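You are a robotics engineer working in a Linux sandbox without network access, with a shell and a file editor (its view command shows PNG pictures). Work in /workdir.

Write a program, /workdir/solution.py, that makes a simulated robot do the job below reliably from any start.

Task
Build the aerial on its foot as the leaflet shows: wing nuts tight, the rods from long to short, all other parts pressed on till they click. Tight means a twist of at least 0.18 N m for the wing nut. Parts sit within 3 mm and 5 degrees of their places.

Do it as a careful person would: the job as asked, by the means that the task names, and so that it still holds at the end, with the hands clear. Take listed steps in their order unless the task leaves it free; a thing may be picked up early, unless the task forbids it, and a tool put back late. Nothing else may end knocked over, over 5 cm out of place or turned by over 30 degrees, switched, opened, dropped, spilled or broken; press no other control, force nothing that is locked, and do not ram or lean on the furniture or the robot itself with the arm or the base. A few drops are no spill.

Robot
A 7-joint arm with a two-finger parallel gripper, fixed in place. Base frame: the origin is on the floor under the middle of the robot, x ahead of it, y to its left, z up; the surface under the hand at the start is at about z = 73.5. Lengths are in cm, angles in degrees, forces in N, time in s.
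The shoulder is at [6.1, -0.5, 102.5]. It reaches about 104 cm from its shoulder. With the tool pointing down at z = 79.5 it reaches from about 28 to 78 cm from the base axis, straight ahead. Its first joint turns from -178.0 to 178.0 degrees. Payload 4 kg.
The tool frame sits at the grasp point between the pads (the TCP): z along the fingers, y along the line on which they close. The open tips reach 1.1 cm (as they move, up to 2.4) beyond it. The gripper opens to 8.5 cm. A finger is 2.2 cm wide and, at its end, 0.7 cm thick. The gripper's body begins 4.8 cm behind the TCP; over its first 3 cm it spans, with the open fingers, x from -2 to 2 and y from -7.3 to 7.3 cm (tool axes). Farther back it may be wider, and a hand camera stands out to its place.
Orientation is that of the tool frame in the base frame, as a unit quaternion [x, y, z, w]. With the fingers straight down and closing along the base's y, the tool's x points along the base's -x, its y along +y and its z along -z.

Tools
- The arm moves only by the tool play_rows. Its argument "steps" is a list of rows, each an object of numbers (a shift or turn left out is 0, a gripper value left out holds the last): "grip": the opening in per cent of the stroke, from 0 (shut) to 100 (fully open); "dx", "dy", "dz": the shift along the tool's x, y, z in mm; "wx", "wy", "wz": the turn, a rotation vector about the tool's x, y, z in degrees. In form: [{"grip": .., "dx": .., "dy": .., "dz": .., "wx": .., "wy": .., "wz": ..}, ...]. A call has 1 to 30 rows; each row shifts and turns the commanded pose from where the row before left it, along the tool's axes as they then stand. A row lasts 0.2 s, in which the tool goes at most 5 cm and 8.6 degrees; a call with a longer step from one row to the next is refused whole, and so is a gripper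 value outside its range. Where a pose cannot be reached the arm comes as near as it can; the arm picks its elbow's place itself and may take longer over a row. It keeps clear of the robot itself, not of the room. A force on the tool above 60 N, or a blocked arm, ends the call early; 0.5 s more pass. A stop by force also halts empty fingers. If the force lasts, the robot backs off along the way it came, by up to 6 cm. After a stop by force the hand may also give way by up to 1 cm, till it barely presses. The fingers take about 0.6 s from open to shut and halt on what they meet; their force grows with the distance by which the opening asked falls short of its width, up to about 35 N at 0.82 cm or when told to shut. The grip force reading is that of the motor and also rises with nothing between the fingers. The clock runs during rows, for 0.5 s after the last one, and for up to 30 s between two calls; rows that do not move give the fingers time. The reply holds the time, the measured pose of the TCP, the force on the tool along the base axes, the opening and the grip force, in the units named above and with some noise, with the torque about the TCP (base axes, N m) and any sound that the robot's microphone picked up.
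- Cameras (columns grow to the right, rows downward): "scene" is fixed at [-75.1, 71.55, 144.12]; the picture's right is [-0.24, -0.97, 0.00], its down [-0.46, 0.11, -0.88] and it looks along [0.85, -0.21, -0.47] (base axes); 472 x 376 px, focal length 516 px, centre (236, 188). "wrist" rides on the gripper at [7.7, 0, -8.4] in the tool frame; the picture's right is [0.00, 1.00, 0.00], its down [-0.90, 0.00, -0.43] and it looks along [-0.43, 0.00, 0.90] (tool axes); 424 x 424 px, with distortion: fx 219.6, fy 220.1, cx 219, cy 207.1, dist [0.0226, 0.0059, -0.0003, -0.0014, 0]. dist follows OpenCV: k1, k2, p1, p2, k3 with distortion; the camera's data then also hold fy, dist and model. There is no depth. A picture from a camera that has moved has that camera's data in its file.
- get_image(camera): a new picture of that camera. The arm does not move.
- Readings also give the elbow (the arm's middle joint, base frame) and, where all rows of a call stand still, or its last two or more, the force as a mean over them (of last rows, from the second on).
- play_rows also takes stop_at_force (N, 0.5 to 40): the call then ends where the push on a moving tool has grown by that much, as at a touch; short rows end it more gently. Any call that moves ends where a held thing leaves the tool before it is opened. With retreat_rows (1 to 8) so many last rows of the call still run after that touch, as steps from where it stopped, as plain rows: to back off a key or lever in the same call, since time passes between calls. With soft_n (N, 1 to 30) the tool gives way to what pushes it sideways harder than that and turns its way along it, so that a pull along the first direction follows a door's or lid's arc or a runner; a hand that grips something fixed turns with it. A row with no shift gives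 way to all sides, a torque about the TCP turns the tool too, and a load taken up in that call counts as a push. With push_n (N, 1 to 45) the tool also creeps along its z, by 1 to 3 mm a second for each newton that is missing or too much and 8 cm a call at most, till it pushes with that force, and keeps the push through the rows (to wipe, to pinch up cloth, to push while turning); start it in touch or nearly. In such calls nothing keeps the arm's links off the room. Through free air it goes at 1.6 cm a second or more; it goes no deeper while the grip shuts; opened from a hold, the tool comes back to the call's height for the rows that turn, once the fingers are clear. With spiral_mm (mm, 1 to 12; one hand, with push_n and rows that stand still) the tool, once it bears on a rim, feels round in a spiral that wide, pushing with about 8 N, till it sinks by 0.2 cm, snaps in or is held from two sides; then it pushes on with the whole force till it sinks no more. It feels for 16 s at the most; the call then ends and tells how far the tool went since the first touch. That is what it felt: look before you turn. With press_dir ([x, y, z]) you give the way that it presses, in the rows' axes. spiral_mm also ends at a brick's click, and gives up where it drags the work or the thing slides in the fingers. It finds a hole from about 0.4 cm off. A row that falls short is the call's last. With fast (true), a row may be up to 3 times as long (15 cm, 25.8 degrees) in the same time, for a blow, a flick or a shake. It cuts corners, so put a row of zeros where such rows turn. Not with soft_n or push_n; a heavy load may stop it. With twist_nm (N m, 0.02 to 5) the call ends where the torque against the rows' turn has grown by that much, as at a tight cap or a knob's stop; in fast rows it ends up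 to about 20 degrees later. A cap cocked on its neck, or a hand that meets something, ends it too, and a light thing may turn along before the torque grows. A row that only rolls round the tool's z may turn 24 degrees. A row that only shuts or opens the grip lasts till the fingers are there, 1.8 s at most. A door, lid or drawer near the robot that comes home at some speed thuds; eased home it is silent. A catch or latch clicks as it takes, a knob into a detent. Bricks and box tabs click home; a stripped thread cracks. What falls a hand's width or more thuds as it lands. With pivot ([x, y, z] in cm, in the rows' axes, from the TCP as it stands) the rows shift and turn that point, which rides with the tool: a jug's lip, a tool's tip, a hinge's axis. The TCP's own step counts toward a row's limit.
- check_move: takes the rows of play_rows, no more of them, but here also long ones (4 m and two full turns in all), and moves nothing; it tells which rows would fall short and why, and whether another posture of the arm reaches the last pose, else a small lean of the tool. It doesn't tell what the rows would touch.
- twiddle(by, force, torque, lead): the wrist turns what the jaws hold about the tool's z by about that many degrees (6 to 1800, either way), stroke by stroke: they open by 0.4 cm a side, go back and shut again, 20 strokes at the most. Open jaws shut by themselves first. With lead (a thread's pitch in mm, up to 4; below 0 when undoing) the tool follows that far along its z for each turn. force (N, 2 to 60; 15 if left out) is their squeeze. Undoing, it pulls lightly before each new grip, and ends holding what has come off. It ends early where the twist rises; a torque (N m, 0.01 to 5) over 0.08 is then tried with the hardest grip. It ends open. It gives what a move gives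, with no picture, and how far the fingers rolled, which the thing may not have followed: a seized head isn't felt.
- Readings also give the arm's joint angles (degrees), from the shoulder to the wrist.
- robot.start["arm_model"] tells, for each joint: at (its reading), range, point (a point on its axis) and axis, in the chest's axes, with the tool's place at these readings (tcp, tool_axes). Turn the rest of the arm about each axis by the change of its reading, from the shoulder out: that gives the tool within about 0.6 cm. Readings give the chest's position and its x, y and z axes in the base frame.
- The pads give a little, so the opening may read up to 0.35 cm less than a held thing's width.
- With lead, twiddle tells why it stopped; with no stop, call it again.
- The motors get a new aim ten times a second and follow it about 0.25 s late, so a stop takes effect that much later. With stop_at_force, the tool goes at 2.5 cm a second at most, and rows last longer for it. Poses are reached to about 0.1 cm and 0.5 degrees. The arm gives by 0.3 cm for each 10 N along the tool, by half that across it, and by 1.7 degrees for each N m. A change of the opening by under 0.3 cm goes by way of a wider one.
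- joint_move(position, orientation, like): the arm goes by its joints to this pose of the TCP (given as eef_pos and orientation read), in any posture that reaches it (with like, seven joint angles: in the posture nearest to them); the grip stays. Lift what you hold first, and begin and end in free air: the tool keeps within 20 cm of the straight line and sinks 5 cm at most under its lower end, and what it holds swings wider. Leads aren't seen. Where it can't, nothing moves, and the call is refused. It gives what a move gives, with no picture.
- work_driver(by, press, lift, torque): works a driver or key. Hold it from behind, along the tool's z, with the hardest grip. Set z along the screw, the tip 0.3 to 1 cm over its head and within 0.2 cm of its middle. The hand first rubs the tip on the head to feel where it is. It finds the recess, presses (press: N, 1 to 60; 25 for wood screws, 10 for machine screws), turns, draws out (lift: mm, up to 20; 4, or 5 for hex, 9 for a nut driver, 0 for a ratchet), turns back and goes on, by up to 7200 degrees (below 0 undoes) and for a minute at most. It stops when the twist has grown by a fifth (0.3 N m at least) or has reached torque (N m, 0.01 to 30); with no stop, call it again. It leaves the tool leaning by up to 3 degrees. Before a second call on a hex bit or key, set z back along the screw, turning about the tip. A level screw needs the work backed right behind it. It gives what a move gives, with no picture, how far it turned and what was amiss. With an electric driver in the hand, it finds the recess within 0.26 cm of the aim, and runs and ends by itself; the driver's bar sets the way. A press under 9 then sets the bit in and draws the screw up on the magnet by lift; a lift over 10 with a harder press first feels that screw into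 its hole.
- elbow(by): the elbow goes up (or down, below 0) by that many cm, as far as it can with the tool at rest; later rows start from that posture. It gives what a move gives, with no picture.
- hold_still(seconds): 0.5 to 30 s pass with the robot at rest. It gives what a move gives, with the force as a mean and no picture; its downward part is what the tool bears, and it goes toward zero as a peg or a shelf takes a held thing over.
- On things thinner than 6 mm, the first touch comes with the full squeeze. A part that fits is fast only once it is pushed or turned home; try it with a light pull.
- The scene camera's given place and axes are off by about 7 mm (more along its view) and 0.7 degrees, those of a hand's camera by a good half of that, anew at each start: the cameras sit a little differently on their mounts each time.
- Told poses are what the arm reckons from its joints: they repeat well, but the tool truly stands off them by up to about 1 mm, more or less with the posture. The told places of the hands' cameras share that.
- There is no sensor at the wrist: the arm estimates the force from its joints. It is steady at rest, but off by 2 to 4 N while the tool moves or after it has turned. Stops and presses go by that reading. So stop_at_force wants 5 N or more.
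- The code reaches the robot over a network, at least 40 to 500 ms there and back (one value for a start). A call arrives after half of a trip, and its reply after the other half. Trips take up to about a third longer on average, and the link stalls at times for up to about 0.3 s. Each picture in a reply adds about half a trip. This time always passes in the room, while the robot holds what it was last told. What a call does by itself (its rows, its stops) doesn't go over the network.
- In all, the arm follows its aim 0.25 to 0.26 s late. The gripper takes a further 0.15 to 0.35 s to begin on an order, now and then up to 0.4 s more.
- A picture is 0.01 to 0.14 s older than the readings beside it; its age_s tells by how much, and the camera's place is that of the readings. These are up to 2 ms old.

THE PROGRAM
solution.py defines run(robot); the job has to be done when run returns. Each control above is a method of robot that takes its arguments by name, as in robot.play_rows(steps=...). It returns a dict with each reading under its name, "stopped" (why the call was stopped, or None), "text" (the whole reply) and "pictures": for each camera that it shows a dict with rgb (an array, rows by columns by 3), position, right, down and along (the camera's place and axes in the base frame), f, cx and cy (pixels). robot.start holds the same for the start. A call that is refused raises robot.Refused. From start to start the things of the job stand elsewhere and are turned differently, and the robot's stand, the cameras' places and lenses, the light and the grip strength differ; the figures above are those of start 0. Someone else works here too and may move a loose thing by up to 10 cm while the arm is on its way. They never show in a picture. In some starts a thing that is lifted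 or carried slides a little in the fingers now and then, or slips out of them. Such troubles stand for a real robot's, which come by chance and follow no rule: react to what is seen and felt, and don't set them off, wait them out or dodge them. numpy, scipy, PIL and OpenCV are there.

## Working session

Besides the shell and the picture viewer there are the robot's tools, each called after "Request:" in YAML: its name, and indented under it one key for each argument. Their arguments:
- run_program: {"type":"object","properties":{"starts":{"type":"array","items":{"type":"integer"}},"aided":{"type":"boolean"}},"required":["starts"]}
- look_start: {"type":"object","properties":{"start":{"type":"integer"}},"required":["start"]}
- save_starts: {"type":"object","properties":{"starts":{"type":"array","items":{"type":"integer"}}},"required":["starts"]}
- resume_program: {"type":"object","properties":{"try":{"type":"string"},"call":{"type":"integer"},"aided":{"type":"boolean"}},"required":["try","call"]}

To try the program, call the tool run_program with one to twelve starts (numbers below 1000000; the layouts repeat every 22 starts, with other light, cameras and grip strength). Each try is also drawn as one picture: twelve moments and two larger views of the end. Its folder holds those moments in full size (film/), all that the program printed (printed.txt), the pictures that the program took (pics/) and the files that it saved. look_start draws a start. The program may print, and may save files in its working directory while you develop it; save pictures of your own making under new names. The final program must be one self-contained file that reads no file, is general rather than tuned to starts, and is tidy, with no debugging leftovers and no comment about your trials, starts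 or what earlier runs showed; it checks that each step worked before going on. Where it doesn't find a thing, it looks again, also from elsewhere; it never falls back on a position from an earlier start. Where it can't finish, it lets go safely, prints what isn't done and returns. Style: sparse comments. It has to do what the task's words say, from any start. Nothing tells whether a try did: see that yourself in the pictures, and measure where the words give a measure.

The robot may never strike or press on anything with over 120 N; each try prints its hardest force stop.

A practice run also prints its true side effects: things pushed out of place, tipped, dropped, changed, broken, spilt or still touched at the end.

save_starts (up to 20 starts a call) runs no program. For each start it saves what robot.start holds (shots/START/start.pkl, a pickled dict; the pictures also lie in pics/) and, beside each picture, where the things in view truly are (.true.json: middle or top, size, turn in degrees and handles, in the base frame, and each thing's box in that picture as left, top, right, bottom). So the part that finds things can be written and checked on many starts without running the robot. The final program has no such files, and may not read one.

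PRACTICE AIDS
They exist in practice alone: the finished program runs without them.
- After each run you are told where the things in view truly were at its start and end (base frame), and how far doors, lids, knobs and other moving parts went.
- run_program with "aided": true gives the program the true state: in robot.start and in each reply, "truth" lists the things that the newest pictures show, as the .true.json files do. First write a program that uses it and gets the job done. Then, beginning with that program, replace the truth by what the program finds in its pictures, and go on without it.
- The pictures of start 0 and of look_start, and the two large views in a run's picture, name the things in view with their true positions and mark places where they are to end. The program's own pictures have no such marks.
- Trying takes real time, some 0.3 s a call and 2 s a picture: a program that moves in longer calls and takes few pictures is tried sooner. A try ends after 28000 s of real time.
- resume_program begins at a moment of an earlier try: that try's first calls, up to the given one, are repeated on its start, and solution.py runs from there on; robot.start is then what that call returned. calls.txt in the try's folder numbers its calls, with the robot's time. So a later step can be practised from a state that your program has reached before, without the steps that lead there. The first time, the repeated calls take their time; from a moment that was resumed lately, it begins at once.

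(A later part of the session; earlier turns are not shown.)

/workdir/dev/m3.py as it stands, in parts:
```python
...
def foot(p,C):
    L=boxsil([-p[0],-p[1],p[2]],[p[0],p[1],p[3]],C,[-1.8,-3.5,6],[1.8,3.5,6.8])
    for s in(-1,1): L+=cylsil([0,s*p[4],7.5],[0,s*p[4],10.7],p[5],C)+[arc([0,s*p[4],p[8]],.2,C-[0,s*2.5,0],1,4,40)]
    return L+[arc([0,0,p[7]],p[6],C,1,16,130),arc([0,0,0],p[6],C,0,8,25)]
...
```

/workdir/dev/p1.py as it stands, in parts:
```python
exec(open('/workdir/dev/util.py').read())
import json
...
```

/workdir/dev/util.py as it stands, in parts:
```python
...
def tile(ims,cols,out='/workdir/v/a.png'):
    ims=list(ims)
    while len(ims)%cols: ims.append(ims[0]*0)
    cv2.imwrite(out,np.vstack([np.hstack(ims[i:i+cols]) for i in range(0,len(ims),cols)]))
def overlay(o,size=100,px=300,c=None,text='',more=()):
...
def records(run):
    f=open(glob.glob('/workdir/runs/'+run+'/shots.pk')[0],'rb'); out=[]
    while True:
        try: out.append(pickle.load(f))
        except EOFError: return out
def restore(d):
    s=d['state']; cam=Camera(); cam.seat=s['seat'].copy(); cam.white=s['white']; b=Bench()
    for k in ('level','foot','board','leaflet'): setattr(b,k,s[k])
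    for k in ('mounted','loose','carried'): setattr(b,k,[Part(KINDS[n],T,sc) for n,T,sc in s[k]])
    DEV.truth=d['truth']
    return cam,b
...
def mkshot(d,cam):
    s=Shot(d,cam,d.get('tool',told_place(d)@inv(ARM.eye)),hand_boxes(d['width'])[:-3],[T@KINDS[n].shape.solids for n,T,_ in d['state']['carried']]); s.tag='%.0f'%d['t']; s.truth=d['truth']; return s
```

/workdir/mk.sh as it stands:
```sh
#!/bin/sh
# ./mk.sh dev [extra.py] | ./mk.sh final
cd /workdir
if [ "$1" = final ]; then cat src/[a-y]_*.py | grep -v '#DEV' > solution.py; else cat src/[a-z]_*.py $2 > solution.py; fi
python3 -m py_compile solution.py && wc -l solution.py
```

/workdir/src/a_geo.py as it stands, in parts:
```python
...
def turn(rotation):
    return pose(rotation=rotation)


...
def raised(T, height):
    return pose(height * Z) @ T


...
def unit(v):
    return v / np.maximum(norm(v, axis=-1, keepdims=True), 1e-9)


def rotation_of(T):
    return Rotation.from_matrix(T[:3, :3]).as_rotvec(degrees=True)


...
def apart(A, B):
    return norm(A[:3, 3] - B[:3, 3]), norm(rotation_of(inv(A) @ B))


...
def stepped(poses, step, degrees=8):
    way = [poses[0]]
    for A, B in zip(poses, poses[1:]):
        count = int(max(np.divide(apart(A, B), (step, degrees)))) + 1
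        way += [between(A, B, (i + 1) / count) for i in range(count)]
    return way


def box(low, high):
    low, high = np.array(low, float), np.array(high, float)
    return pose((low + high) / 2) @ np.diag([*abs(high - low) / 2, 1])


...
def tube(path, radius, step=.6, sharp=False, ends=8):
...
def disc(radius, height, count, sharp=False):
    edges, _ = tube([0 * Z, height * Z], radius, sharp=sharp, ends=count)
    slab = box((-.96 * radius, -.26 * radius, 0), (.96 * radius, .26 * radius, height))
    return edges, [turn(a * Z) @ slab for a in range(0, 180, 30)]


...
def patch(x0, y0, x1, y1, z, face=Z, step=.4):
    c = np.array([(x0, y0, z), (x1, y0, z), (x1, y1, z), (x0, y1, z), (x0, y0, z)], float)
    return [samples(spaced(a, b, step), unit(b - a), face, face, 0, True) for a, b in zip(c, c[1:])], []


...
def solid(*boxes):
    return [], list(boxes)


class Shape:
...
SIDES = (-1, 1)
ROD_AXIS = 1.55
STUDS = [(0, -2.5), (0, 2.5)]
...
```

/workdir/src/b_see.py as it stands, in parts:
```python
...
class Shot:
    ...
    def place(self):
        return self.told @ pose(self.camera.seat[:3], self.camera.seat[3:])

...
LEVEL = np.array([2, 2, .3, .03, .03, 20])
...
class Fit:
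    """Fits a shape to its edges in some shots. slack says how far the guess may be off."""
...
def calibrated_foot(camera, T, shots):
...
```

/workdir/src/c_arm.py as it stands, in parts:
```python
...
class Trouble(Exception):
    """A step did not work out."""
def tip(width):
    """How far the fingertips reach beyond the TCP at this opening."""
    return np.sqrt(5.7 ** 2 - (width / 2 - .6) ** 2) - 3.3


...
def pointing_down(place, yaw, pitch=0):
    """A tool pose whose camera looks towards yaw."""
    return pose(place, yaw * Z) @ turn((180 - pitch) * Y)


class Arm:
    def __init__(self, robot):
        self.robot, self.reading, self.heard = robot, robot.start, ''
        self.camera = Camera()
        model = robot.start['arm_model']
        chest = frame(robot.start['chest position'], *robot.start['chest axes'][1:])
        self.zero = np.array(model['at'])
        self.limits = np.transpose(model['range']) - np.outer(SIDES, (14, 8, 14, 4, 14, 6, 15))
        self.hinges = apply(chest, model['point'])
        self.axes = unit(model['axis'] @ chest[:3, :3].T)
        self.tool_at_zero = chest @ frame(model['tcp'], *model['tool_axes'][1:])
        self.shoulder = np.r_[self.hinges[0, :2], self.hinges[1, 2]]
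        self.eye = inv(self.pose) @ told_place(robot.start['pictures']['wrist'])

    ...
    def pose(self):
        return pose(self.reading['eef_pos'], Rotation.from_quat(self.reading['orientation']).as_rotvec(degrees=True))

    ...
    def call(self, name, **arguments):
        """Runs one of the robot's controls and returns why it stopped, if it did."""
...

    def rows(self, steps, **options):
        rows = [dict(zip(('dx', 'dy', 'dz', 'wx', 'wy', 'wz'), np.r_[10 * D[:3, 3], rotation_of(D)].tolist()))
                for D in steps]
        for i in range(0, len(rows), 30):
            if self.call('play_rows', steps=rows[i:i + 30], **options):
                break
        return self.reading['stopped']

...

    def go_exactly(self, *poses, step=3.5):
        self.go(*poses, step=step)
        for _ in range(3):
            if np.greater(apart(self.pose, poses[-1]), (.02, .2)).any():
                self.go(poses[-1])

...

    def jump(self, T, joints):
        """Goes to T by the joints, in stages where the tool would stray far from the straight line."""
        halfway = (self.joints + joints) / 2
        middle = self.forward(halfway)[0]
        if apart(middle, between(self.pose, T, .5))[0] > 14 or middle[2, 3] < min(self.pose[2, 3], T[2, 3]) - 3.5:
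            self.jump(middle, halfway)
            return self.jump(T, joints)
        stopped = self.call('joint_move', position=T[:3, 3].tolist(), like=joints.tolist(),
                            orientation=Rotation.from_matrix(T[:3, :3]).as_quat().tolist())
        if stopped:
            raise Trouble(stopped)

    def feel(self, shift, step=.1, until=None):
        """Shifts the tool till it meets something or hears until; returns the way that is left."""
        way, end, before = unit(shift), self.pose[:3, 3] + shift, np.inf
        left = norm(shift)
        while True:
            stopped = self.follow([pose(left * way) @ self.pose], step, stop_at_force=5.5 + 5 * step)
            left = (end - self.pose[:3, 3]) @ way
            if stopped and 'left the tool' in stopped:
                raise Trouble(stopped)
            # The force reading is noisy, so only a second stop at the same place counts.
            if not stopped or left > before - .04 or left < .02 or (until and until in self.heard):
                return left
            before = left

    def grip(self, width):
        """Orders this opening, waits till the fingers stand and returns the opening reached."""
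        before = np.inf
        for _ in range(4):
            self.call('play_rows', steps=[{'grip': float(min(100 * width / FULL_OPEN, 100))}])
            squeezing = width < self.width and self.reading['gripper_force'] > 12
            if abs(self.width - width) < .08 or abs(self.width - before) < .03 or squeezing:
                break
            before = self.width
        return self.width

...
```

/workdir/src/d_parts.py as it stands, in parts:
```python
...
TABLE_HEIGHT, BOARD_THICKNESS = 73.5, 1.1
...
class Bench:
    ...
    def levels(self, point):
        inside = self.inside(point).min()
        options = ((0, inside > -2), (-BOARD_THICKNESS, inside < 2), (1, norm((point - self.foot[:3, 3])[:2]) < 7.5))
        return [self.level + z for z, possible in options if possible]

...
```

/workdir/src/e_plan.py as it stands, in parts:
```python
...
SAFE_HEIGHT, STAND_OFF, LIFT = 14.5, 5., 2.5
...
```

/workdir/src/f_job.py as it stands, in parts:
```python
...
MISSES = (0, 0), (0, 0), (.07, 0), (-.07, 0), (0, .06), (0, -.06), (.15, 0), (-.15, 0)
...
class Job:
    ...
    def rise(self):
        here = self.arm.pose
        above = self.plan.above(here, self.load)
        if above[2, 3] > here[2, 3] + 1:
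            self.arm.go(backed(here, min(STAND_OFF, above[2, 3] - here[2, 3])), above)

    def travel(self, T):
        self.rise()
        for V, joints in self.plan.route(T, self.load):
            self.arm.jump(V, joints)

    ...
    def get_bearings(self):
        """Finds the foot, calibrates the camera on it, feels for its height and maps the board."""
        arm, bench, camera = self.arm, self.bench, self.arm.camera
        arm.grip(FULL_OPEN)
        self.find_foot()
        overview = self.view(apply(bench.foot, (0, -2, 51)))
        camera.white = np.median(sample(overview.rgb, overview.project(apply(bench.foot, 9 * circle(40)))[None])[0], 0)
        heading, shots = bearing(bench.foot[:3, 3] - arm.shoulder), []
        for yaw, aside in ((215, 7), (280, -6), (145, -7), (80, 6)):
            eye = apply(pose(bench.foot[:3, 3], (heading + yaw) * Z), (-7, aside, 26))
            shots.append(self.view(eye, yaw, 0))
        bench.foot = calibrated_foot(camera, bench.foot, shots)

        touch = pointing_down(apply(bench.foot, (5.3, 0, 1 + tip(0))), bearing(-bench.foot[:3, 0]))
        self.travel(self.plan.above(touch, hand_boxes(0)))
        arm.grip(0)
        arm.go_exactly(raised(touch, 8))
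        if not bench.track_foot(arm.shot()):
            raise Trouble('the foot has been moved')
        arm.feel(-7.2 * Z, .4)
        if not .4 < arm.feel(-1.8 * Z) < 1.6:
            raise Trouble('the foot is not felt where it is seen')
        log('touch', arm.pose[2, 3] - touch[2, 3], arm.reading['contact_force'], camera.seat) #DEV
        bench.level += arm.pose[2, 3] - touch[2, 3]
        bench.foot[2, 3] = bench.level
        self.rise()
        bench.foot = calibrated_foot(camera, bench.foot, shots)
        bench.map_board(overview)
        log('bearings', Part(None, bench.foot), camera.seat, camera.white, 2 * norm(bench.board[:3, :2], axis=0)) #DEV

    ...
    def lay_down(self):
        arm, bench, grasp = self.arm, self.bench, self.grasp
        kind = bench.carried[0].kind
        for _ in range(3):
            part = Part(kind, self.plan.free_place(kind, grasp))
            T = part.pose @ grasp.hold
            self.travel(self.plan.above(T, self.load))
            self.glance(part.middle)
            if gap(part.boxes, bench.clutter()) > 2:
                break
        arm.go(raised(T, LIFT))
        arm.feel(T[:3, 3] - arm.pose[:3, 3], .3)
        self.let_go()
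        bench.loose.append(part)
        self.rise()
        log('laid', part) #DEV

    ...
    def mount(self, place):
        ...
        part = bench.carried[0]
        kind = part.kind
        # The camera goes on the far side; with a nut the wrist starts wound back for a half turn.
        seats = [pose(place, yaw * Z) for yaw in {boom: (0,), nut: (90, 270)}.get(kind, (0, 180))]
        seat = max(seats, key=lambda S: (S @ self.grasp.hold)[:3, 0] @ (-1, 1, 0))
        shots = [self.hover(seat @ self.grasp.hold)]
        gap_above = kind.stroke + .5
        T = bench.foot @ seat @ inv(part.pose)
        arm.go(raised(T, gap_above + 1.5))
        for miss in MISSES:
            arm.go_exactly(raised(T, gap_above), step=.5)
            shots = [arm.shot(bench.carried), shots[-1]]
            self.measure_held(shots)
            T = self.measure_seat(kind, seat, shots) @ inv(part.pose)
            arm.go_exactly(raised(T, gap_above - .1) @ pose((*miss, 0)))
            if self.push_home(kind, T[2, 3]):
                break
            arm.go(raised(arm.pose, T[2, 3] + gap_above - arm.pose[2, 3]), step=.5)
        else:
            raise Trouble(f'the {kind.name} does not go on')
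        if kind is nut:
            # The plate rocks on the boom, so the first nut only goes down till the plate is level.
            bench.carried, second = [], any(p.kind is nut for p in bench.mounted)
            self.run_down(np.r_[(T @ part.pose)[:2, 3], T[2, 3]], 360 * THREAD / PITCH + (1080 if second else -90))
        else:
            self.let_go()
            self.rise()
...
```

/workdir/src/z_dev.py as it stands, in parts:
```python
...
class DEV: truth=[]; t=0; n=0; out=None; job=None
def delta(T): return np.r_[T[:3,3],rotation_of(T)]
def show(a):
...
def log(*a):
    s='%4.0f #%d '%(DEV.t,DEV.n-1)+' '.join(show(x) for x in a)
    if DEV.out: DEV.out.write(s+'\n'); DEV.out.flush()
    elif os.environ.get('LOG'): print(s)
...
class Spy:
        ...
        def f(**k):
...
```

Request:
run_program:
  starts: [0,17,1]
  aided: true

```text
start 0: the program ran to its end; ended at 460 s after 287 calls; force stops 0; side effects: none; picture: runs/016_start0/film.png
truly, at the start (base frame, cm): aerial foot middle [45.2, 37.1, 80.0], turned -45.0 degrees; boom saddle middle [33.8, 44.8, 75.3], turned -45.0 degrees; aerial boom middle [35.3, 27.2, 75.3], turned -45.0 degrees; clamp plate middle [50.8, 50.8, 75.0], turned -146.0 degrees; wing nut middle [39.2, 61.3, 75.5], turned 92.0 degrees; wing nut middle [61.5, 30.9, 75.5], turned -167.0 degrees; reflector rod middle [24.2, 63.9, 75.7], turned -32.0 degrees; dipole loop middle [12.9, 71.4, 74.7], turned 122.0 degrees; balun block middle [39.4, 53.9, 75.6], turned 143.0 degrees; dipole cover middle [32.3, 57.4, 75.3], turned 169.0 degrees; long director rod middle [61.7, 5.6, 75.7], turned -60.0 degrees; long director rod middle [66.1, 20.7, 75.7], turned -45.0 degrees; medium director rod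 middle [63.2, 25.8, 75.7], turned 138.0 degrees; medium director rod middle [75.3, 20.9, 75.7], turned 141.0 degrees; short director rod middle [75.5, 7.2, 75.7], turned 142.0 degrees; short director rod middle [84.4, 3.9, 74.6], turned 126.0 degrees
truly, at the end (base frame, cm): aerial foot middle [45.2, 37.1, 80.0], turned -45.0 degrees; boom saddle middle [33.9, 44.9, 75.3], turned -45.0 degrees; aerial boom middle [35.3, 27.2, 75.3], turned -45.0 degrees; clamp plate middle [50.8, 50.8, 75.0], turned -146.0 degrees; wing nut middle [39.2, 61.3, 75.5], turned 92.0 degrees; reflector rod middle [24.2, 63.9, 75.7], turned -32.0 degrees; dipole loop middle [12.9, 71.4, 74.7], turned 122.0 degrees; balun block middle [39.4, 53.9, 75.6], turned 143.0 degrees; dipole cover middle [32.3, 57.4, 75.3], turned 169.0 degrees; long director rod middle [61.7, 5.6, 75.7], turned -60.0 degrees; long director rod middle [66.1, 20.7, 75.7], turned -45.0 degrees; medium director rod middle [63.2, 25.8, 75.7], turned 138.0 degrees; medium director rod middle [75.3, 20.9, 75.7], turned 141.0 degrees; short director rod middle [75.5, 7.2, 75.7], turned 142.0 degrees; short director rod middle [84.4, 3.9, 74.6], turned 126.0 degrees; beige work board middle [42.7, 34.6, 74.0], turned -45.0 degrees
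Trouble: the foot is not felt where it is seen.
Trouble: the foot is not felt where it is seen.
Trouble: the foot is not felt where it is seen.
Trouble: the foot is not felt where it is seen.
Trouble: the foot is not felt where it is seen.
Trouble: the fingers missed the saddle.
Trouble: the fingers missed the saddle.
Trouble: the fingers missed the saddle.
Trouble: the fingers missed the saddle.
Trouble: the fingers missed the saddle.
Trouble: the fingers missed the saddle.
Trouble: the fingers missed the saddle.
Trouble: the fingers missed the saddle.
Not mounted: saddle, boom, clamp plate, wing nut, wing nut, dipole, reflector, balun, cover, long rod, long rod, medium rod, medium rod, short rod, short rod
Wing nuts tight: 0 of 2

start 17: the program ran to its end; ended at 370 s after 196 calls; force stops 0; side effects: none; picture: runs/016_start17/film.png
truly, at the start (base frame, cm): aerial foot middle [48.7, 3.0, 80.0], turned -90.0 degrees; boom saddle middle [46.2, 16.5, 75.3], turned -90.0 degrees; aerial boom middle [34.7, 3.1, 75.3], turned -90.0 degrees; clamp plate middle [56.0, -10.7, 75.0], turned -6.0 degrees; wing nut middle [61.0, -11.4, 75.5], turned 124.0 degrees; wing nut middle [37.2, -30.0, 75.5], turned -51.0 degrees; reflector rod middle [53.8, 45.8, 75.7], turned -65.0 degrees; dipole loop middle [52.0, 35.8, 75.8], turned -94.0 degrees; balun block middle [30.8, 14.7, 75.6], turned -76.0 degrees; dipole cover middle [60.6, 28.0, 75.3], turned 4.0 degrees; long director rod middle [45.7, -34.2, 75.7], turned -90.0 degrees; long director rod middle [51.7, -23.4, 75.7], turned -90.0 degrees; medium director rod middle [45.7, -19.8, 75.7], turned -90.0 degrees; medium director rod middle [51.7, -30.6, 75.7], turned -90.0 degrees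; short director rod middle [51.7, -37.8, 75.7], turned -90.0 degrees; short director rod middle [52.4, -46.6, 74.6], turned 53.0 degrees
truly, at the end (base frame, cm): aerial foot middle [48.7, 3.0, 80.0], turned -90.0 degrees; boom saddle middle [46.2, 16.5, 75.3], turned -90.0 degrees; aerial boom middle [34.7, 3.1, 75.3], turned -90.0 degrees; clamp plate middle [56.0, -10.7, 75.0], turned -6.0 degrees; wing nut middle [61.0, -11.4, 75.5], turned 124.0 degrees; wing nut middle [37.2, -30.0, 75.5], turned -51.0 degrees; reflector rod middle [53.8, 45.8, 75.7], turned -65.0 degrees; dipole loop middle [52.0, 35.8, 75.8], turned -94.0 degrees; balun block middle [30.8, 14.7, 75.6], turned -76.0 degrees; dipole cover middle [60.6, 28.0, 75.3], turned 4.0 degrees; long director rod middle [45.7, -34.2, 75.7], turned -90.0 degrees; long director rod middle [51.7, -23.4, 75.7], turned -90.0 degrees; medium director rod middle [45.7, -19.8, 75.7], turned -90.0 degrees; medium director rod middle [51.7, -30.6, 75.7], turned -90.0 degrees; short director rod middle [51.7, -37.8, 75.7], turned -90.0 degrees; short director rod middle [52.4, -46.6, 74.6], turned 53.0 degrees
Trouble: the foot is not felt where it is seen.
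Trouble: the foot is not felt where it is seen.
Trouble: the foot is not felt where it is seen.
Trouble: the foot is not felt where it is seen.
Trouble: the foot is not felt where it is seen.
Trouble: the foot is not felt where it is seen.
Trouble: the foot is not felt where it is seen.
Trouble: the foot is not felt where it is seen.
Not mounted: saddle, boom, clamp plate, wing nut, wing nut, dipole, reflector, balun, cover, long rod, long rod, medium rod, medium rod, short rod, short rod
Wing nuts tight: 0 of 2

start 1: the program ran to its end; ended at 585 s after 318 calls; force stops 0; side effects: none; picture: runs/016_start1/film.png
truly, at the start (base frame, cm): aerial foot middle [42.9, 33.0, 80.0], turned -45.0 degrees; boom saddle middle [31.6, 40.8, 75.3], turned -45.0 degrees; aerial boom middle [33.0, 23.2, 75.3], turned -45.0 degrees; clamp plate middle [50.7, 21.7, 75.0], turned -45.0 degrees; wing nut middle [72.1, 24.7, 75.5], turned 103.0 degrees; reflector rod middle [40.0, 52.3, 75.7], turned 47.0 degrees; dipole loop middle [23.1, 62.6, 75.8], turned 138.0 degrees; balun block middle [27.5, 17.3, 75.6], turned -157.0 degrees; dipole cover middle [7.7, 62.6, 74.8], turned 176.0 degrees; long director rod middle [73.5, 10.6, 75.7], turned -43.0 degrees; long director rod middle [63.7, 16.5, 75.7], turned -45.0 degrees; medium director rod middle [60.0, 19.2, 75.7], turned -50.0 degrees; medium director rod middle [68.8, 11.4, 75.7], turned -45.0 degrees; short director rod middle [73.4, 0.1, 74.6], turned 156.0 degrees; short director rod middle [62.0, 9.7, 75.7], turned -45.0 degrees; beige work board middle [40.4, 30.5, 74.0], turned -45.0 degrees
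truly, at the end (base frame, cm): aerial foot middle [42.9, 33.0, 80.0], turned -45.0 degrees; boom saddle middle [39.9, 43.4, 75.3], turned -47.0 degrees; aerial boom middle [33.0, 23.2, 75.3], turned -45.0 degrees; clamp plate middle [50.7, 21.7, 75.0], turned -45.0 degrees; wing nut middle [72.1, 24.7, 75.5], turned 103.0 degrees; reflector rod middle [40.0, 52.3, 75.7], turned 47.0 degrees; dipole loop middle [23.1, 62.6, 75.8], turned 138.0 degrees; balun block middle [27.5, 17.3, 75.6], turned -157.0 degrees; dipole cover middle [7.7, 62.6, 74.8], turned 176.0 degrees; long director rod middle [73.5, 10.6, 75.7], turned -43.0 degrees; long director rod middle [63.7, 16.5, 75.7], turned -45.0 degrees; medium director rod middle [60.0, 19.2, 75.7], turned -50.0 degrees; medium director rod middle [68.8, 11.4, 75.7], turned -45.0 degrees; short director rod middle [73.4, 0.1, 74.6], turned 156.0 degrees; short director rod middle [62.0, 9.7, 75.7], turned -45.0 degrees; beige work board middle [40.4, 30.5, 74.0], turned -45.0 degrees
Trouble: the foot is not felt where it is seen.
Trouble: the foot is not felt where it is seen.
Trouble: the foot is not felt where it is seen.
Trouble: the foot is not felt where it is seen.
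Trouble: the foot is not felt where it is seen.
Trouble: the foot is not felt where it is seen.
Trouble: the foot is not felt where it is seen.
Trouble: the fingers missed the saddle.
Trouble: the fingers missed the saddle.
Trouble: the fingers missed the saddle.
Trouble: the fingers missed the saddle.
Trouble: the fingers missed the saddle.
Trouble: the saddle is not where it was seen.
Trouble: the fingers missed the saddle.
Trouble: the fingers missed the saddle.
Not mounted: saddle, boom, clamp plate, wing nut, wing nut, dipole, reflector, balun, cover, long rod, long rod, medium rod, medium rod, short rod, short rod
Wing nuts tight: 0 of 2
```

```bash
cd /workdir; head -8 runs/016_start0/log.txt | cut -c1-200; grep -A8 touch runs/016_start0/log.txt | cut -c1-900; sed -n 8,19p runs/016_start0/calls.log | cut -c1-210
```

```text
   9 #0 foot 0.13 0.04 0.82 0.05 0.08
  32 #5 cal 0.86 0.84 0.86 0.83
  32 #5 cal 0.87 0.86 0.86 0.84
  40 #6 track 0.71 0.37 [-.00 -.02 -.00 .00 -.00 -1.32]
  48 #6 TROUBLE the foot is not felt where it is seen
  57 #7 foot 0.04 0.16 0.71
  79 #12 cal 0.87 0.86 0.85 0.83
  79 #12 cal 0.88 0.86 0.85 0.83
 282 #41 touch 0.60 [-1.2, -0.2, 0.0] [.30 .16 .35 .16 .18 .17]
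 284 #41 cal 0.88 0.86 0.85 0.83
 284 #41 cal 0.88 0.86 0.85 0.83
 284 #41 bearings <foot 1.00 (45.2,37.1) t0 e-0.04,-0.02,0.65 y0> [.30 .42 -.18 .16 .18 .16] [205 184 144] [87 39]
 306 #49 survey <saddle 0.82 (33.7,44.7) t0 e-0.11,-0.14,0.65 y0> <cover 0.82 (32.2,57.2) t0 e-0.08,-0.15,0.65 y0> <balun 0.75 (39.3,53.8) t0 e-0.09,-0.10,0.61 y-0> <boom 0.90 (34.6,27.6) t90 e-0.67,0.39,0.65 y1> <short  0.70 (75.4,7.1) t0 e-0.13,-0.05,0.60 y-1> <reflec 0.69 (24.2,63.7) t0 e-0.04,-0.16,0.60 y-0> <short  0.60 (84.3,3.8) t0 e-0.11,-0.05,0.60 y-0> <long r 0.57 (61.5,5.5) t0 e-0.19,-0.10,0.60 y-1> <medium 0.57 (75.2,20.9) t0 e-0.13,-0.02,0.60 y1> <medium 0.54 (63.1,25.7) t0 e-0.15,-0.06,0.60 y-1> <long r 0.53 (65.9,20.7) t0 e-0.19,0.00,0.60 y2> <dipole 0.75 (12.9,71.2) t0 e-0.02,-0.18,0.65 y-0> <clamp  0.76 (50.6,50.7) t0 e-0.18,-0.10,0.66 y0> <wing n 0.69 (39.1,61.2) t0 e-0.06,-0.13,0.60 y-0> <wing n 0.62 (61.4,30.9) t0 e-0.09,-0.03,0.60 y-3>
 322 #50 confirm <saddle 0.82 (33.7,44.7) t0 e-0.11,-0.14,0.65 y0> <saddle 0.73 (33.8,44.8) t0 e-0.03,-0.02,0.65 y0>
 326 #51 confirm <saddle 0.73 (33.8,44.8) t0 e-0.03,-0.02,0.65 y0> <saddle 0.79 (33.8,44.8) t0 e-0.03,-0.03,0.65 y0>
 326 #51 take <saddle 0.79 (33.8,44.8) t0 e-0.03,-0.03,0.65 y0> mount 3.60 6.00 0.00 [57 42 -1.20 87 1.00 51 -14]
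 334 #51 width 2.76
34.2 joint_move 0   [48.99, 33.38, 91.43] F [-0.9, -3.2, 4.1] T [0.47, 0.32, 0.23] w 8.53 0.2 j [37, 38, -1, 77, 0, 65, -82]   
36.5 play_rows 1 0.0  [48.98, 33.37, 91.45] F [-1.1, -2.5, 4.0] T [0.38, 0.33, 0.21] w 0.0 25.2 j [37, 38, -1, 77, 1, 65, -83]   
37.6 play_rows 2   [48.91, 33.39, 86.01] F [-3.4, -2.4, 3.4] T [0.48, -0.1, 0.11] w 0.0 25.3 j [38, 42, -1, 81, 1, 57, -83]   
38.4 play_rows 1   [48.88, 33.35, 86.0] F [-4.2, -1.7, 3.3] T [0.33, -0.17, 0.17] w 0.0 24.9 j [38, 42, -1, 81, 1, 57, -83]   
39.2 play_rows 1   [48.97, 33.32, 85.9] F [-4.3, -2.0, 3.6] T [0.37, -0.3, 0.01] w 0.0 25.1 j [37, 42, -1, 81, 1, 58, -83]   
40.0 play_rows 1   [48.92, 33.44, 86.01] F [-3.5, -1.9, 2.4] T [0.53, -0.16, -0.04] w 0.0 25.3 j [37, 42, -1, 81, 0, 57, -82]   
44.7 play_rows 19  {'stop_at_force': 7.5} [48.97, 33.39, 78.78] F [0.0, -0.7, 0.6] T [-0.19, 0.17, 0.37] w 0.0 24.7 j [37, 48, -1, 84, 0, 48, -82]   
46.7 play_rows 18  {'stop_at_force': 6.0} [48.93, 33.41, 78.59] F [0.4, -0.5, 0.8] T [0.02, -0.01, 0.03] w 0.0 25.7 j [37, 48, -1, 85, 0, 48, -82]  stopped in row 7: the force on the tool changed by as much as 
48.5 play_rows 17  {'stop_at_force': 6.0} [48.92, 33.4, 78.59] F [0.0, 0.2, 1.2] T [0.05, 0.04, -0.04] w 0.0 24.7 j [37, 48, -1, 85, 0, 48, -82]  stopped in row 6: the force on the tool changed by as much as wa
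50.1 play_rows 5   [48.92, 33.4, 91.45] F [1.6, 0.2, -0.4] T [0.16, 0.34, -0.38] w 0.0 24.9 j [38, 38, 0, 77, 0, 65, -82]   
51.7 play_rows 1 100.0  [48.91, 33.41, 91.42] F [1.7, -0.2, -0.2] T [0.2, 0.32, -0.31] w 8.53 0.1 j [38, 38, 0, 77, 0, 65, -82]   
56.7 joint_move 0   [38.54, 30.76, 108.36] F [1.9, -0.3, 0.7] T [0.08, 0.24, -0.16] w 8.53 0.1 j [40, 8, -4, 93, 1, 64, 0]   
```

```bash
cd /workdir && cat > ex/x1.py <<'E'

def run(robot):
    DEV.out=open('log.txt','w'); j=Job(Spy(robot)); a=j.arm
    T=pointing_down((42,34,90),225); j.travel(T)
    def e(): return show(np.r_[10*delta(inv(T)@a.pose)[:3],delta(inv(T)@a.pose)[3:]])
    def rep(tag,steps,n,**k):
        o=[]
        for i in range(n):
            a.call('play_rows',steps=steps if not callable(steps) else steps(i),**k); o.append(show(10*delta(inv(T)@a.pose)[:3]))
        log(tag,*o,e())
    log('start',e())
    for i in range(3): a.call('hold_still',seconds=1); log('hold',e())
    rep('zero',[{}],6)
    rep('tiny',[dict(dx=.01)],8)
    for i in range(2): a.call('hold_still',seconds=1); log('hold',e())
    rep('+-.5',lambda i:[dict(dx=.5*(-1)**i)],8)
    rep('+-.5 tail',lambda i:[dict(dx=.5*(-1)**i),{},{},{}],8)
    rep('z10',lambda i:[dict(dz=(-1.)**i)]*10,8)
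    rep('z10 guard',lambda i:[dict(dz=(-1.)**i)]*10,8,stop_at_force=6)
    rep('+-.5 guard',lambda i:[dict(dx=.5*(-1)**i)],8,stop_at_force=6)
    rep('z40',lambda i:[dict(dz=-40*(-1.)**i)],8)
    for i in range(2): a.call('hold_still',seconds=1); log('hold',e())
    rep('grip',lambda i:[dict(grip=50.)],4)
E
./mk.sh dev ex/x1.py
cat > dev/f1.py <<'E'
exec(open('/workdir/dev/util.py').read())
for run in ('016_start0','016_start17'):
  D=records(run); cam,b=restore(D[6]); S=[mkshot(d,cam) for d in D[2:7]]
  for r,h in ((6.78,1.),(6.7,1.),(6.7,1.3),(6.7,1.6),(6.74,1.6)):
    FOOT = Shape(disc(r, h, 64), patch(-1.7, -3.4, 1.7, 3.4, 6.6), solid(box((-1, -1, 1), (1, 1, 6)), box((-1.7, -3.4, 5.9), (1.7, 3.4, 6.6))), *[tube([(x, y, 6.6), (x, y, 10.8)], .29, .3, True) for x, y in STUDS])
    T=calibrated_foot(cam,b.foot,S); F=[Fit(FOOT,T,[s],LEVEL) for s in S]
    print(r,h,cam.seat,np.array([f.score for f in F]),np.array([f.pose[2,3]-74.6 for f in F]))
    if h==1 and r==6.7: ims=[overlay(f.lines[0],170,400) for f in F[1:]]
tile(ims,4)
E
python3 dev/f1.py
```

```text
1694 solution.py
6.78 1.0 [0.298 0.154 0.368 0.152 0.145 0.213] [0.868 0.862 0.864 0.843 0.681] [-0.019 -0.009  0.007 -0.011 -0.024]
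6.7 1.0 [ 0.304  0.026  0.499 -0.114  0.126  0.22 ] [0.826 0.816 0.811 0.783 0.713] [0.105 0.08  0.131 0.092 0.07 ]
6.7 1.3 [ 0.299  0.062  0.321 -0.195  0.144  0.217] [0.853 0.848 0.861 0.836 0.772] [ 0.024  0.05   0.042  0.046 -0.034]
6.7 1.6 [ 0.286  0.037  0.238 -0.362  0.19   0.234] [0.749 0.771 0.794 0.742 0.549] [ 0.027  0.017 -0.036  0.007 -0.2  ]
6.74 1.6 [ 0.303  0.109  0.235 -0.138  0.142  0.223] [0.731 0.721 0.762 0.709 0.481] [-0.009 -0.016 -0.096 -0.049 -0.332]
6.78 1.0 [ 0.046  0.194  0.299  0.208 -0.125  0.206] [0.842 0.813 0.86  0.849 0.841] [-0.011  0.046 -0.023  0.016 -0.034]
6.7 1.0 [ 0.067  0.109  0.446  0.116 -0.159  0.276] [0.83  0.81  0.83  0.799 0.807] [0.207 0.291 0.09  0.123 0.103]
6.7 1.3 [ 0.059  0.213  0.268  0.193 -0.129  0.243] [0.845 0.814 0.836 0.85  0.848] [0.153 0.246 0.035 0.077 0.022]
6.7 1.6 [ 0.048  0.261  0.185  0.222 -0.105  0.23 ] [0.833 0.807 0.714 0.755 0.765] [ 0.025  0.128  0.07   0.048 -0.142]
6.74 1.6 [ 0.035  0.292  0.139  0.258 -0.086  0.171] [0.825 0.805 0.697 0.731 0.75 ] [-0.1   -0.022  0.055  0.026 -0.187]
```

Request:
run_program:
  starts: [0]

```text
start 0: the program ran to its end; ended at 108 s after 74 calls; force stops 0; side effects: none; picture: runs/017_start0/film.png
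truly, at the start (base frame, cm): aerial foot middle [45.2, 37.1, 80.0], turned -45.0 degrees; boom saddle middle [33.8, 44.8, 75.3], turned -45.0 degrees; aerial boom middle [35.3, 27.2, 75.3], turned -45.0 degrees; clamp plate middle [50.8, 50.8, 75.0], turned -146.0 degrees; wing nut middle [39.2, 61.3, 75.5], turned 92.0 degrees; wing nut middle [61.5, 30.9, 75.5], turned -167.0 degrees; reflector rod middle [24.2, 63.9, 75.7], turned -32.0 degrees; dipole loop middle [12.9, 71.4, 74.7], turned 122.0 degrees; balun block middle [39.4, 53.9, 75.6], turned 143.0 degrees; dipole cover middle [32.3, 57.4, 75.3], turned 169.0 degrees; long director rod middle [61.7, 5.6, 75.7], turned -60.0 degrees; long director rod middle [66.1, 20.7, 75.7], turned -45.0 degrees; medium director rod middle [63.2, 25.8, 75.7], turned 138.0 degrees; medium director rod middle [75.3, 20.9, 75.7], turned 141.0 degrees; short director rod middle [75.5, 7.2, 75.7], turned 142.0 degrees; short director rod middle [84.4, 3.9, 74.6], turned 126.0 degrees
truly, at the end (base frame, cm): aerial foot middle [45.2, 37.1, 80.0], turned -45.0 degrees; boom saddle middle [33.8, 44.8, 75.3], turned -45.0 degrees; aerial boom middle [35.3, 27.2, 75.3], turned -45.0 degrees; clamp plate middle [50.8, 50.8, 75.0], turned -146.0 degrees; wing nut middle [39.2, 61.3, 75.5], turned 92.0 degrees; wing nut middle [61.5, 30.9, 75.5], turned -167.0 degrees; reflector rod middle [24.2, 63.9, 75.7], turned -32.0 degrees; dipole loop middle [12.9, 71.4, 74.7], turned 122.0 degrees; balun block middle [39.4, 53.9, 75.6], turned 143.0 degrees; dipole cover middle [32.3, 57.4, 75.3], turned 169.0 degrees; long director rod middle [61.7, 5.6, 75.7], turned -60.0 degrees; long director rod middle [66.1, 20.7, 75.7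], turned -45.0 degrees; medium director rod middle [63.2, 25.8, 75.7], turned 138.0 degrees; medium director rod middle [75.3, 20.9, 75.7], turned 141.0 degrees; short director rod middle [75.5, 7.2, 75.7], turned 142.0 degrees; short director rod middle [84.4, 3.9, 74.6], turned 126.0 degrees
```

View /workdir/v/a.png

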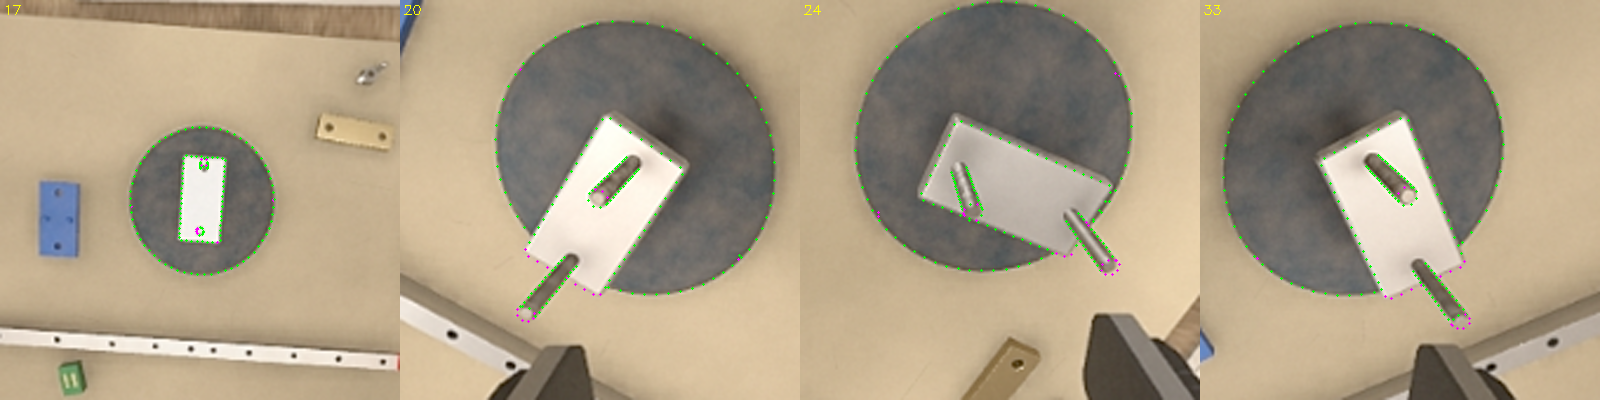

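```bash
cd /workdir && cat runs/017*/log.txt | cut -c9-
```

```text
 start [.57 .14 .20 .15 -.06 -.18]
 hold [.57 .14 .00 .15 -.06 -.18]
 hold [.57 .14 .00 .15 -.06 -.18]
 hold [.57 .14 .00 .15 -.06 -.18]
 zero [.57 .14 .00] [.57 .14 .00] [.57 .14 .00] [.57 .14 .00] [.57 .14 .00] [.57 .14 .00] [.57 .14 .00 .15 -.06 -.18]
 tiny [.57 .14 .00] [.57 .14 .00] [.57 .14 .00] [.57 .14 .00] [.57 .14 .00] [.57 .14 .00] [.57 .14 .00] [.57 .14 .00] [.57 .14 .00 .15 -.06 -.18]
 hold [.57 .14 .00 .15 -.06 -.18]
 hold [.57 .14 .00 .15 -.06 -.18]
 +-.5 [.57 .14 .00] [.57 .14 .00] [.57 .14 .00] [.57 .14 .00] [.57 .14 .00] [.57 .14 .00] [.57 .14 .00] [.57 .14 .00] [.57 .14 .00 .15 -.06 -.18]
 +-.5 tail [.57 .14 .00] [.57 .14 .00] [.57 .14 .00] [.57 .14 .00] [.57 .14 .00] [.57 .14 .00] [.57 .14 .00] [.57 .14 .00] [.57 .14 .00 .15 -.06 -.18]
 z10 [-.21 .21 9.90] [-.42 .14 .30] [-.35 .07 10] [-.35 -.07 -.10] [-.14 .00 10] [-.49 -.07 .00] [-.21 -.21 9.40] [-.21 -.21 .10] [-.21 -.21 .10 .15 -.06 -.18]
 z10 guard [-.14 -.28 9.70] [-.21 -.07 -.40] [.00 .14 9.80] [.07 -.07 -.20] [.28 .14 9.70] [.14 -.00 .10] [-.28 -.28 9.80] [-.35 -.21 .30] [-.35 -.21 .30 .15 -.06 -.18]
 +-.5 guard [.07 .78 .20] [.00 .71 .40] [.00 .71 .30] [.00 .71 .30] [.00 .71 .30] [.00 .71 .30] [.00 .71 .30] [.00 .71 .30] [.00 .71 .30 .15 -.06 -.18]
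 z40 [.49 -.07 -40] [.35 .78 -.10] [.28 .00 -40] [.00 .42 -.20] [-.14 .14 -40] [.07 .21 -.50] [.00 -.14 -40] [.07 .35 -.10] [.07 .35 -.10 .15 -.06 -.18]
 hold [-.21 .49 .10 .15 -.06 -.18]
 hold [-.21 .49 .10 .15 -.06 -.18]
 grip [-.21 .49 .10] [-.21 .49 .10] [-.21 .49 .10] [-.21 .49 .10] [-.21 .49 .10 .15 -.06 -.18]
```

```bash
cd /workdir && for s in 0 1 17; do grep "stopped in" runs/016_start$s/calls.log | head -12 | sed -E 's/.*\} \[[^,]*, [^,]*, ([0-9.]*)\].*/\1/' | tr '\n' ' '; echo; done
python3 - <<'E'
p='/workdir/src/c_arm.py'; s=open(p).read()
a=s.index('    def rows(self'); b=s.index('    def jump(self')
s=s[:a]+'''    def play(self, way, **options):
        """Plays the rows that lead through these poses and returns why it stopped, if it did."""
        steps = [inv(A) @ B for A, B in zip(way, way[1:])]
        rows = [dict(zip(('dx', 'dy', 'dz', 'wx', 'wy', 'wz'), np.r_[10 * D[:3, 3], rotation_of(D)].tolist()))
                for D in steps]
        for i in range(0, len(rows), 30):
            stopped = self.call('play_rows', steps=rows[i:i + 30], **options)
            if stopped:
                break
        self.aim = self.pose if stopped or apart(self.pose, way[-1])[0] > 1 else way[-1]
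        return stopped

    def go(self, *poses, step=3.5):
        stopped = self.play(stepped([self.aim, *poses], step))
        if stopped or apart(self.pose, poses[-1])[0] > 1:
            raise Trouble(stopped or 'a move fell short')

    def roll(self, degrees, place, step=22.6, **options):
        """Rolls the tool about its fingers on its way to a place."""
        T, shares = self.aim, np.linspace(0, 1, int(abs(degrees) / step) + 2)
        return self.play([pose(s * (place - T[:3, 3])) @ T @ turn(s * degrees * Z) for s in shares], **options)

'''+s[b:]
s=s.replace('''                            orientation=Rotation.from_matrix(T[:3, :3]).as_quat().tolist())
''','''                            orientation=Rotation.from_matrix(T[:3, :3]).as_quat().tolist())
        self.aim = self.pose if stopped else T
''')
a=s.index('        way, end, before = unit(shift)'); b=s.index('    def grip(self')
s=s[:a]+'''        way, end, before = unit(shift), pose(shift) @ self.aim, np.inf
        while True:
            stopped = self.play(stepped([self.aim, end], step), stop_at_force=5.5 + 5 * step)
            left = (end - self.pose)[:3, 3] @ way
            if not stopped:
                return left
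            if 'as much as was asked' not in stopped:
                raise Trouble(stopped)
            self.aim = pose(-left * way) @ end
            # The force reading is noisy, so only a second stop at the same place counts.
            if left > before - .04 or left < .02 or (until and until in self.heard):
                return left
            before = left

'''+s[b:]
s=s.replace("        self.eye = inv(","        self.aim = self.pose\n        self.eye = inv(")
open(p,'w').write(s)
p='/workdir/src/f_job.py'; s=open(p).read()
s=s.replace('go_exactly','go').replace("(5.3, 0, 1 + tip(0))","(5.2, 0, DISC_HEIGHT + tip(0))")
s=s.replace("        here = self.arm.pose\n        above","        here = self.arm.aim\n        above")
s=s.replace("arm.feel(T[:3, 3] - arm.pose[:3, 3], .3)","arm.feel(-LIFT * Z, .3)")
s=s.replace("            arm.go(raised(arm.pose, T[2, 3] + gap_above - arm.pose[2, 3]), step=.5)\n","            arm.go(raised(arm.aim, T[2, 3] + gap_above - arm.aim[2, 3]), step=.5)\n")
s=s.replace('''        arm.go(raised(T, gap_above + 1.5))
        for miss in MISSES:
            arm.go(raised(T, gap_above), step=.5)
''','''        arm.go(raised(T, gap_above + 1.5))
        arm.feel(-1.5 * Z, .3)
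        for miss in MISSES:
''')
open(p,'w').write(s)
p='/workdir/src/a_geo.py'; s=open(p).read()
s=s.replace("ROD_AXIS = 1.55","ROD_AXIS, DISC_HEIGHT = 1.55, 1.6")
s=s.replace("solid(box((-1, -1, 1), (1, 1, 6)), box((-1.7, -3.4, 5.9), (1.7, 3.4, 6.6))),","solid(*disc(5.9, DISC_HEIGHT, 0)[1], box((-1, -1, 1), (1, 1, 6)), box((-1.7, -3.4, 5.9), (1.7, 3.4, 6.6))),")
open(p,'w').write(s)
p='/workdir/src/d_parts.py'; s=open(p).read()
s=s.replace('''        options = ((0, inside > -2), (-BOARD_THICKNESS, inside < 2), (1, norm((point - self.foot[:3, 3])[:2]) < 7.5))
''','''        on_foot = norm((point - self.foot[:3, 3])[:2]) < 7.5
        options = (0, inside > -2), (-BOARD_THICKNESS, inside < 2), (DISC_HEIGHT, on_foot)
''')
open(p,'w').write(s)
E
./mk.sh dev
```

```text
78.59 78.59 78.58 78.58 78.57 78.57 78.58 78.58 78.56 78.56 78.56 78.57 
78.6 78.6 78.58 78.58 78.6 78.6 78.61 78.61 78.59 78.59 78.6 78.6 
78.6 78.6 78.61 78.61 78.62 78.62 78.63 78.63 78.59 78.6 78.64 78.64 
1668 solution.py
```

Request:
run_program:
  starts: [0,17,1]
  aided: true

```text
start 0: the program ran to its end; ended at 862 s after 517 calls; force stops 0; side effects: ae balun is still touched; picture: runs/018_start0/film.png
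truly, at the start (base frame, cm): aerial foot middle [45.2, 37.1, 80.0], turned -45.0 degrees; boom saddle middle [33.8, 44.8, 75.3], turned -45.0 degrees; aerial boom middle [35.3, 27.2, 75.3], turned -45.0 degrees; clamp plate middle [50.8, 50.8, 75.0], turned -146.0 degrees; wing nut middle [39.2, 61.3, 75.5], turned 92.0 degrees; wing nut middle [61.5, 30.9, 75.5], turned -167.0 degrees; reflector rod middle [24.2, 63.9, 75.7], turned -32.0 degrees; dipole loop middle [12.9, 71.4, 74.7], turned 122.0 degrees; balun block middle [39.4, 53.9, 75.6], turned 143.0 degrees; dipole cover middle [32.3, 57.4, 75.3], turned 169.0 degrees; long director rod middle [61.7, 5.6, 75.7], turned -60.0 degrees; long director rod middle [66.1, 20.7, 75.7], turned -45.0 degrees; medium director rod middle [63.2, 25.8, 75.7], turned 138.0 degrees; medium director rod middle [75.3, 20.9, 75.7], turned 141.0 degrees; short director rod middle [75.5, 7.2, 75.7], turned 142.0 degrees; short director rod middle [84.4, 3.9, 74.6], turned 126.0 degrees
truly, at the end (base frame, cm): aerial foot middle [45.1, 37.1, 80.0], turned -45.0 degrees; boom saddle middle [45.1, 37.0, 81.9], turned -45.0 degrees; aerial boom middle [44.3, 37.8, 82.7], turned -45.0 degrees; clamp plate middle [45.1, 37.1, 83.9], turned 134.0 degrees; wing nut middle [46.9, 38.8, 85.3], turned 43.0 degrees; wing nut middle [43.3, 35.3, 85.3], turned 93.0 degrees; reflector rod middle [31.0, 51.2, 83.8], turned -45.0 degrees; dipole loop middle [35.1, 47.1, 84.0], turned 135.0 degrees; balun block middle [16.6, 52.3, 90.1], turned 149.0 degrees; dipole cover middle [6.8, 54.9, 75.3], turned 165.0 degrees; long director rod middle [61.7, 5.6, 75.7], turned -60.0 degrees; long director rod middle [62.3, -2.9, 75.7],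 turned -45.0 degrees; medium director rod middle [62.5, 15.1, 75.7], turned 150.0 degrees; medium director rod middle [75.3, 20.9, 75.7], turned 141.0 degrees; short director rod middle [75.5, 7.2, 75.7], turned 142.0 degrees; short director rod middle [84.4, 3.9, 74.6], turned 126.0 degrees
Trouble: the wing nut has slid in the fingers.
Trouble: a move was refused (it found no way there; nothing moved).
Trouble: a move was refused (it found no way there; nothing moved).
Trouble: a move was refused (it found no way there; nothing moved).
Trouble: a move was refused (it found no way there; nothing moved).
Trouble: a move was refused (it found no way there; nothing moved).
Trouble: a move was refused (it found no way there; nothing moved).
Trouble: a move was refused (it found no way there; nothing moved).
Trouble: a move was refused (it found no way there; nothing moved).
The hand could not be freed: a move was refused (it found no way there; nothing moved).
Not mounted: balun, cover, long rod, long rod, medium rod, medium rod, short rod, short rod
Wing nuts tight: 2 of 2

start 17: the program ran to its end; ended at 899 s after 590 calls; force stops 0; side effects: ae director2 on the floor; picture: runs/018_start17/film.png
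truly, at the start (base frame, cm): aerial foot middle [48.7, 3.0, 80.0], turned -90.0 degrees; boom saddle middle [46.2, 16.5, 75.3], turned -90.0 degrees; aerial boom middle [34.7, 3.1, 75.3], turned -90.0 degrees; clamp plate middle [56.0, -10.7, 75.0], turned -6.0 degrees; wing nut middle [61.0, -11.4, 75.5], turned 124.0 degrees; wing nut middle [37.2, -30.0, 75.5], turned -51.0 degrees; reflector rod middle [53.8, 45.8, 75.7], turned -65.0 degrees; dipole loop middle [52.0, 35.8, 75.8], turned -94.0 degrees; balun block middle [30.8, 14.7, 75.6], turned -76.0 degrees; dipole cover middle [60.6, 28.0, 75.3], turned 4.0 degrees; long director rod middle [45.7, -34.2, 75.7], turned -90.0 degrees; long director rod middle [51.7, -23.4, 75.7], turned -90.0 degrees; medium director rod middle [45.7, -19.8, 75.7], turned -90.0 degrees; medium director rod middle [51.7, -30.6, 75.7], turned -90.0 degrees; short director rod middle [51.7, -37.8, 75.7], turned -90.0 degrees; short director rod middle [52.4, -46.6, 74.6], turned 53.0 degrees
truly, at the end (base frame, cm): aerial foot middle [48.8, 2.9, 80.0], turned -94.0 degrees; boom saddle middle [48.8, 2.9, 81.9], turned -94.0 degrees; aerial boom middle [49.0, 4.0, 82.7], turned -94.0 degrees; clamp plate middle [48.8, 2.9, 83.9], turned 86.0 degrees; wing nut middle [51.3, 2.7, 85.3], turned 56.0 degrees; wing nut middle [46.3, 3.1, 85.3], turned -25.0 degrees; reflector rod middle [50.3, 22.8, 83.8], turned -94.0 degrees; dipole loop middle [49.9, 17.0, 83.9], turned -94.0 degrees; dipole cover middle [49.9, 17.0, 86.0], turned -94.0 degrees; long director rod middle [49.5, 11.7, 83.8], turned -94.0 degrees; long director rod middle [49.2, 7.5, 83.8], turned -94.0 degrees; medium director rod middle [48.6, -1.7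, 83.8], turned -94.0 degrees; short director rod middle [51.7, -37.8, 75.7], turned -90.0 degrees; short director rod middle [52.4, -46.6, 74.6], turned 53.0 degrees; beige work board middle [45.2, 3.0, 74.0], turned -90.0 degrees; aerial leaflet middle [76.6, -4.8, 86.8], turned -87.0 degrees
Trouble: the arm finds no free way.
Trouble: a move was refused (it found no way there; nothing moved).
Trouble: the arm finds no free way.
Trouble: the arm finds no free way.
Trouble: the arm finds no free way.
Trouble: the arm finds no free way.
Trouble: no medium rod is in sight.
Trouble: the arm finds no free way.
Trouble: the arm finds no free way.
Trouble: a move was refused (it found no way there; nothing moved).
Trouble: the arm finds no free way.
Trouble: the arm finds no free way.
Not mounted: medium rod, short rod, short rod
Wing nuts tight: 2 of 2

start 1: the program ran to its end; ended at 1458 s after 822 calls; force stops 0; side effects: none; picture: runs/018_start1/film.png
truly, at the start (base frame, cm): aerial foot middle [42.9, 33.0, 80.0], turned -45.0 degrees; boom saddle middle [31.6, 40.8, 75.3], turned -45.0 degrees; aerial boom middle [33.0, 23.2, 75.3], turned -45.0 degrees; clamp plate middle [50.7, 21.7, 75.0], turned -45.0 degrees; wing nut middle [72.1, 24.7, 75.5], turned 103.0 degrees; reflector rod middle [40.0, 52.3, 75.7], turned 47.0 degrees; dipole loop middle [23.1, 62.6, 75.8], turned 138.0 degrees; balun block middle [27.5, 17.3, 75.6], turned -157.0 degrees; dipole cover middle [7.7, 62.6, 74.8], turned 176.0 degrees; long director rod middle [73.5, 10.6, 75.7], turned -43.0 degrees; long director rod middle [63.7, 16.5, 75.7], turned -45.0 degrees; medium director rod middle [60.0, 19.2, 75.7], turned -50.0 degrees; medium director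 rod middle [68.8, 11.4, 75.7], turned -45.0 degrees; short director rod middle [73.4, 0.1, 74.6], turned 156.0 degrees; short director rod middle [62.0, 9.7, 75.7], turned -45.0 degrees; beige work board middle [40.4, 30.5, 74.0], turned -45.0 degrees
truly, at the end (base frame, cm): aerial foot middle [43.0, 32.9, 80.0], turned -46.0 degrees; boom saddle middle [43.0, 32.9, 81.9], turned -46.0 degrees; aerial boom middle [42.2, 33.6, 82.7], turned -46.0 degrees; clamp plate middle [43.0, 32.9, 84.0], turned -46.0 degrees; wing nut middle [41.2, 31.2, 85.5], turned 153.0 degrees; wing nut middle [44.8, 34.7, 85.2], turned -91.0 degrees; reflector rod middle [29.1, 47.2, 83.8], turned -46.0 degrees; dipole loop middle [33.1, 43.0, 83.9], turned 134.0 degrees; dipole cover middle [33.1, 43.0, 86.0], turned 134.0 degrees; long director rod middle [39.8, 36.1, 83.8], turned -46.0 degrees; long director rod middle [36.9, 39.1, 83.8], turned -45.0 degrees; medium director rod middle [46.2, 29.5, 83.8], turned -46.0 degrees; medium director rod middle [49.3, 26.4, 83.8], turned -46.0 degrees; short director rod middle [55.4, 20.1, 83.8], turned 134.0 degrees; short director rod middle [52.3, 23.2, 83.8], turned -46.0 degrees; beige work board middle [40.5, 30.5, 74.0], turned -45.0 degrees
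Trouble: the fingers cannot get at the boom.
Trouble: the short rod has slid in the fingers.
Trouble: the held thing left the tool; the commanded pose is now the measured one.
The aerial is built.
```

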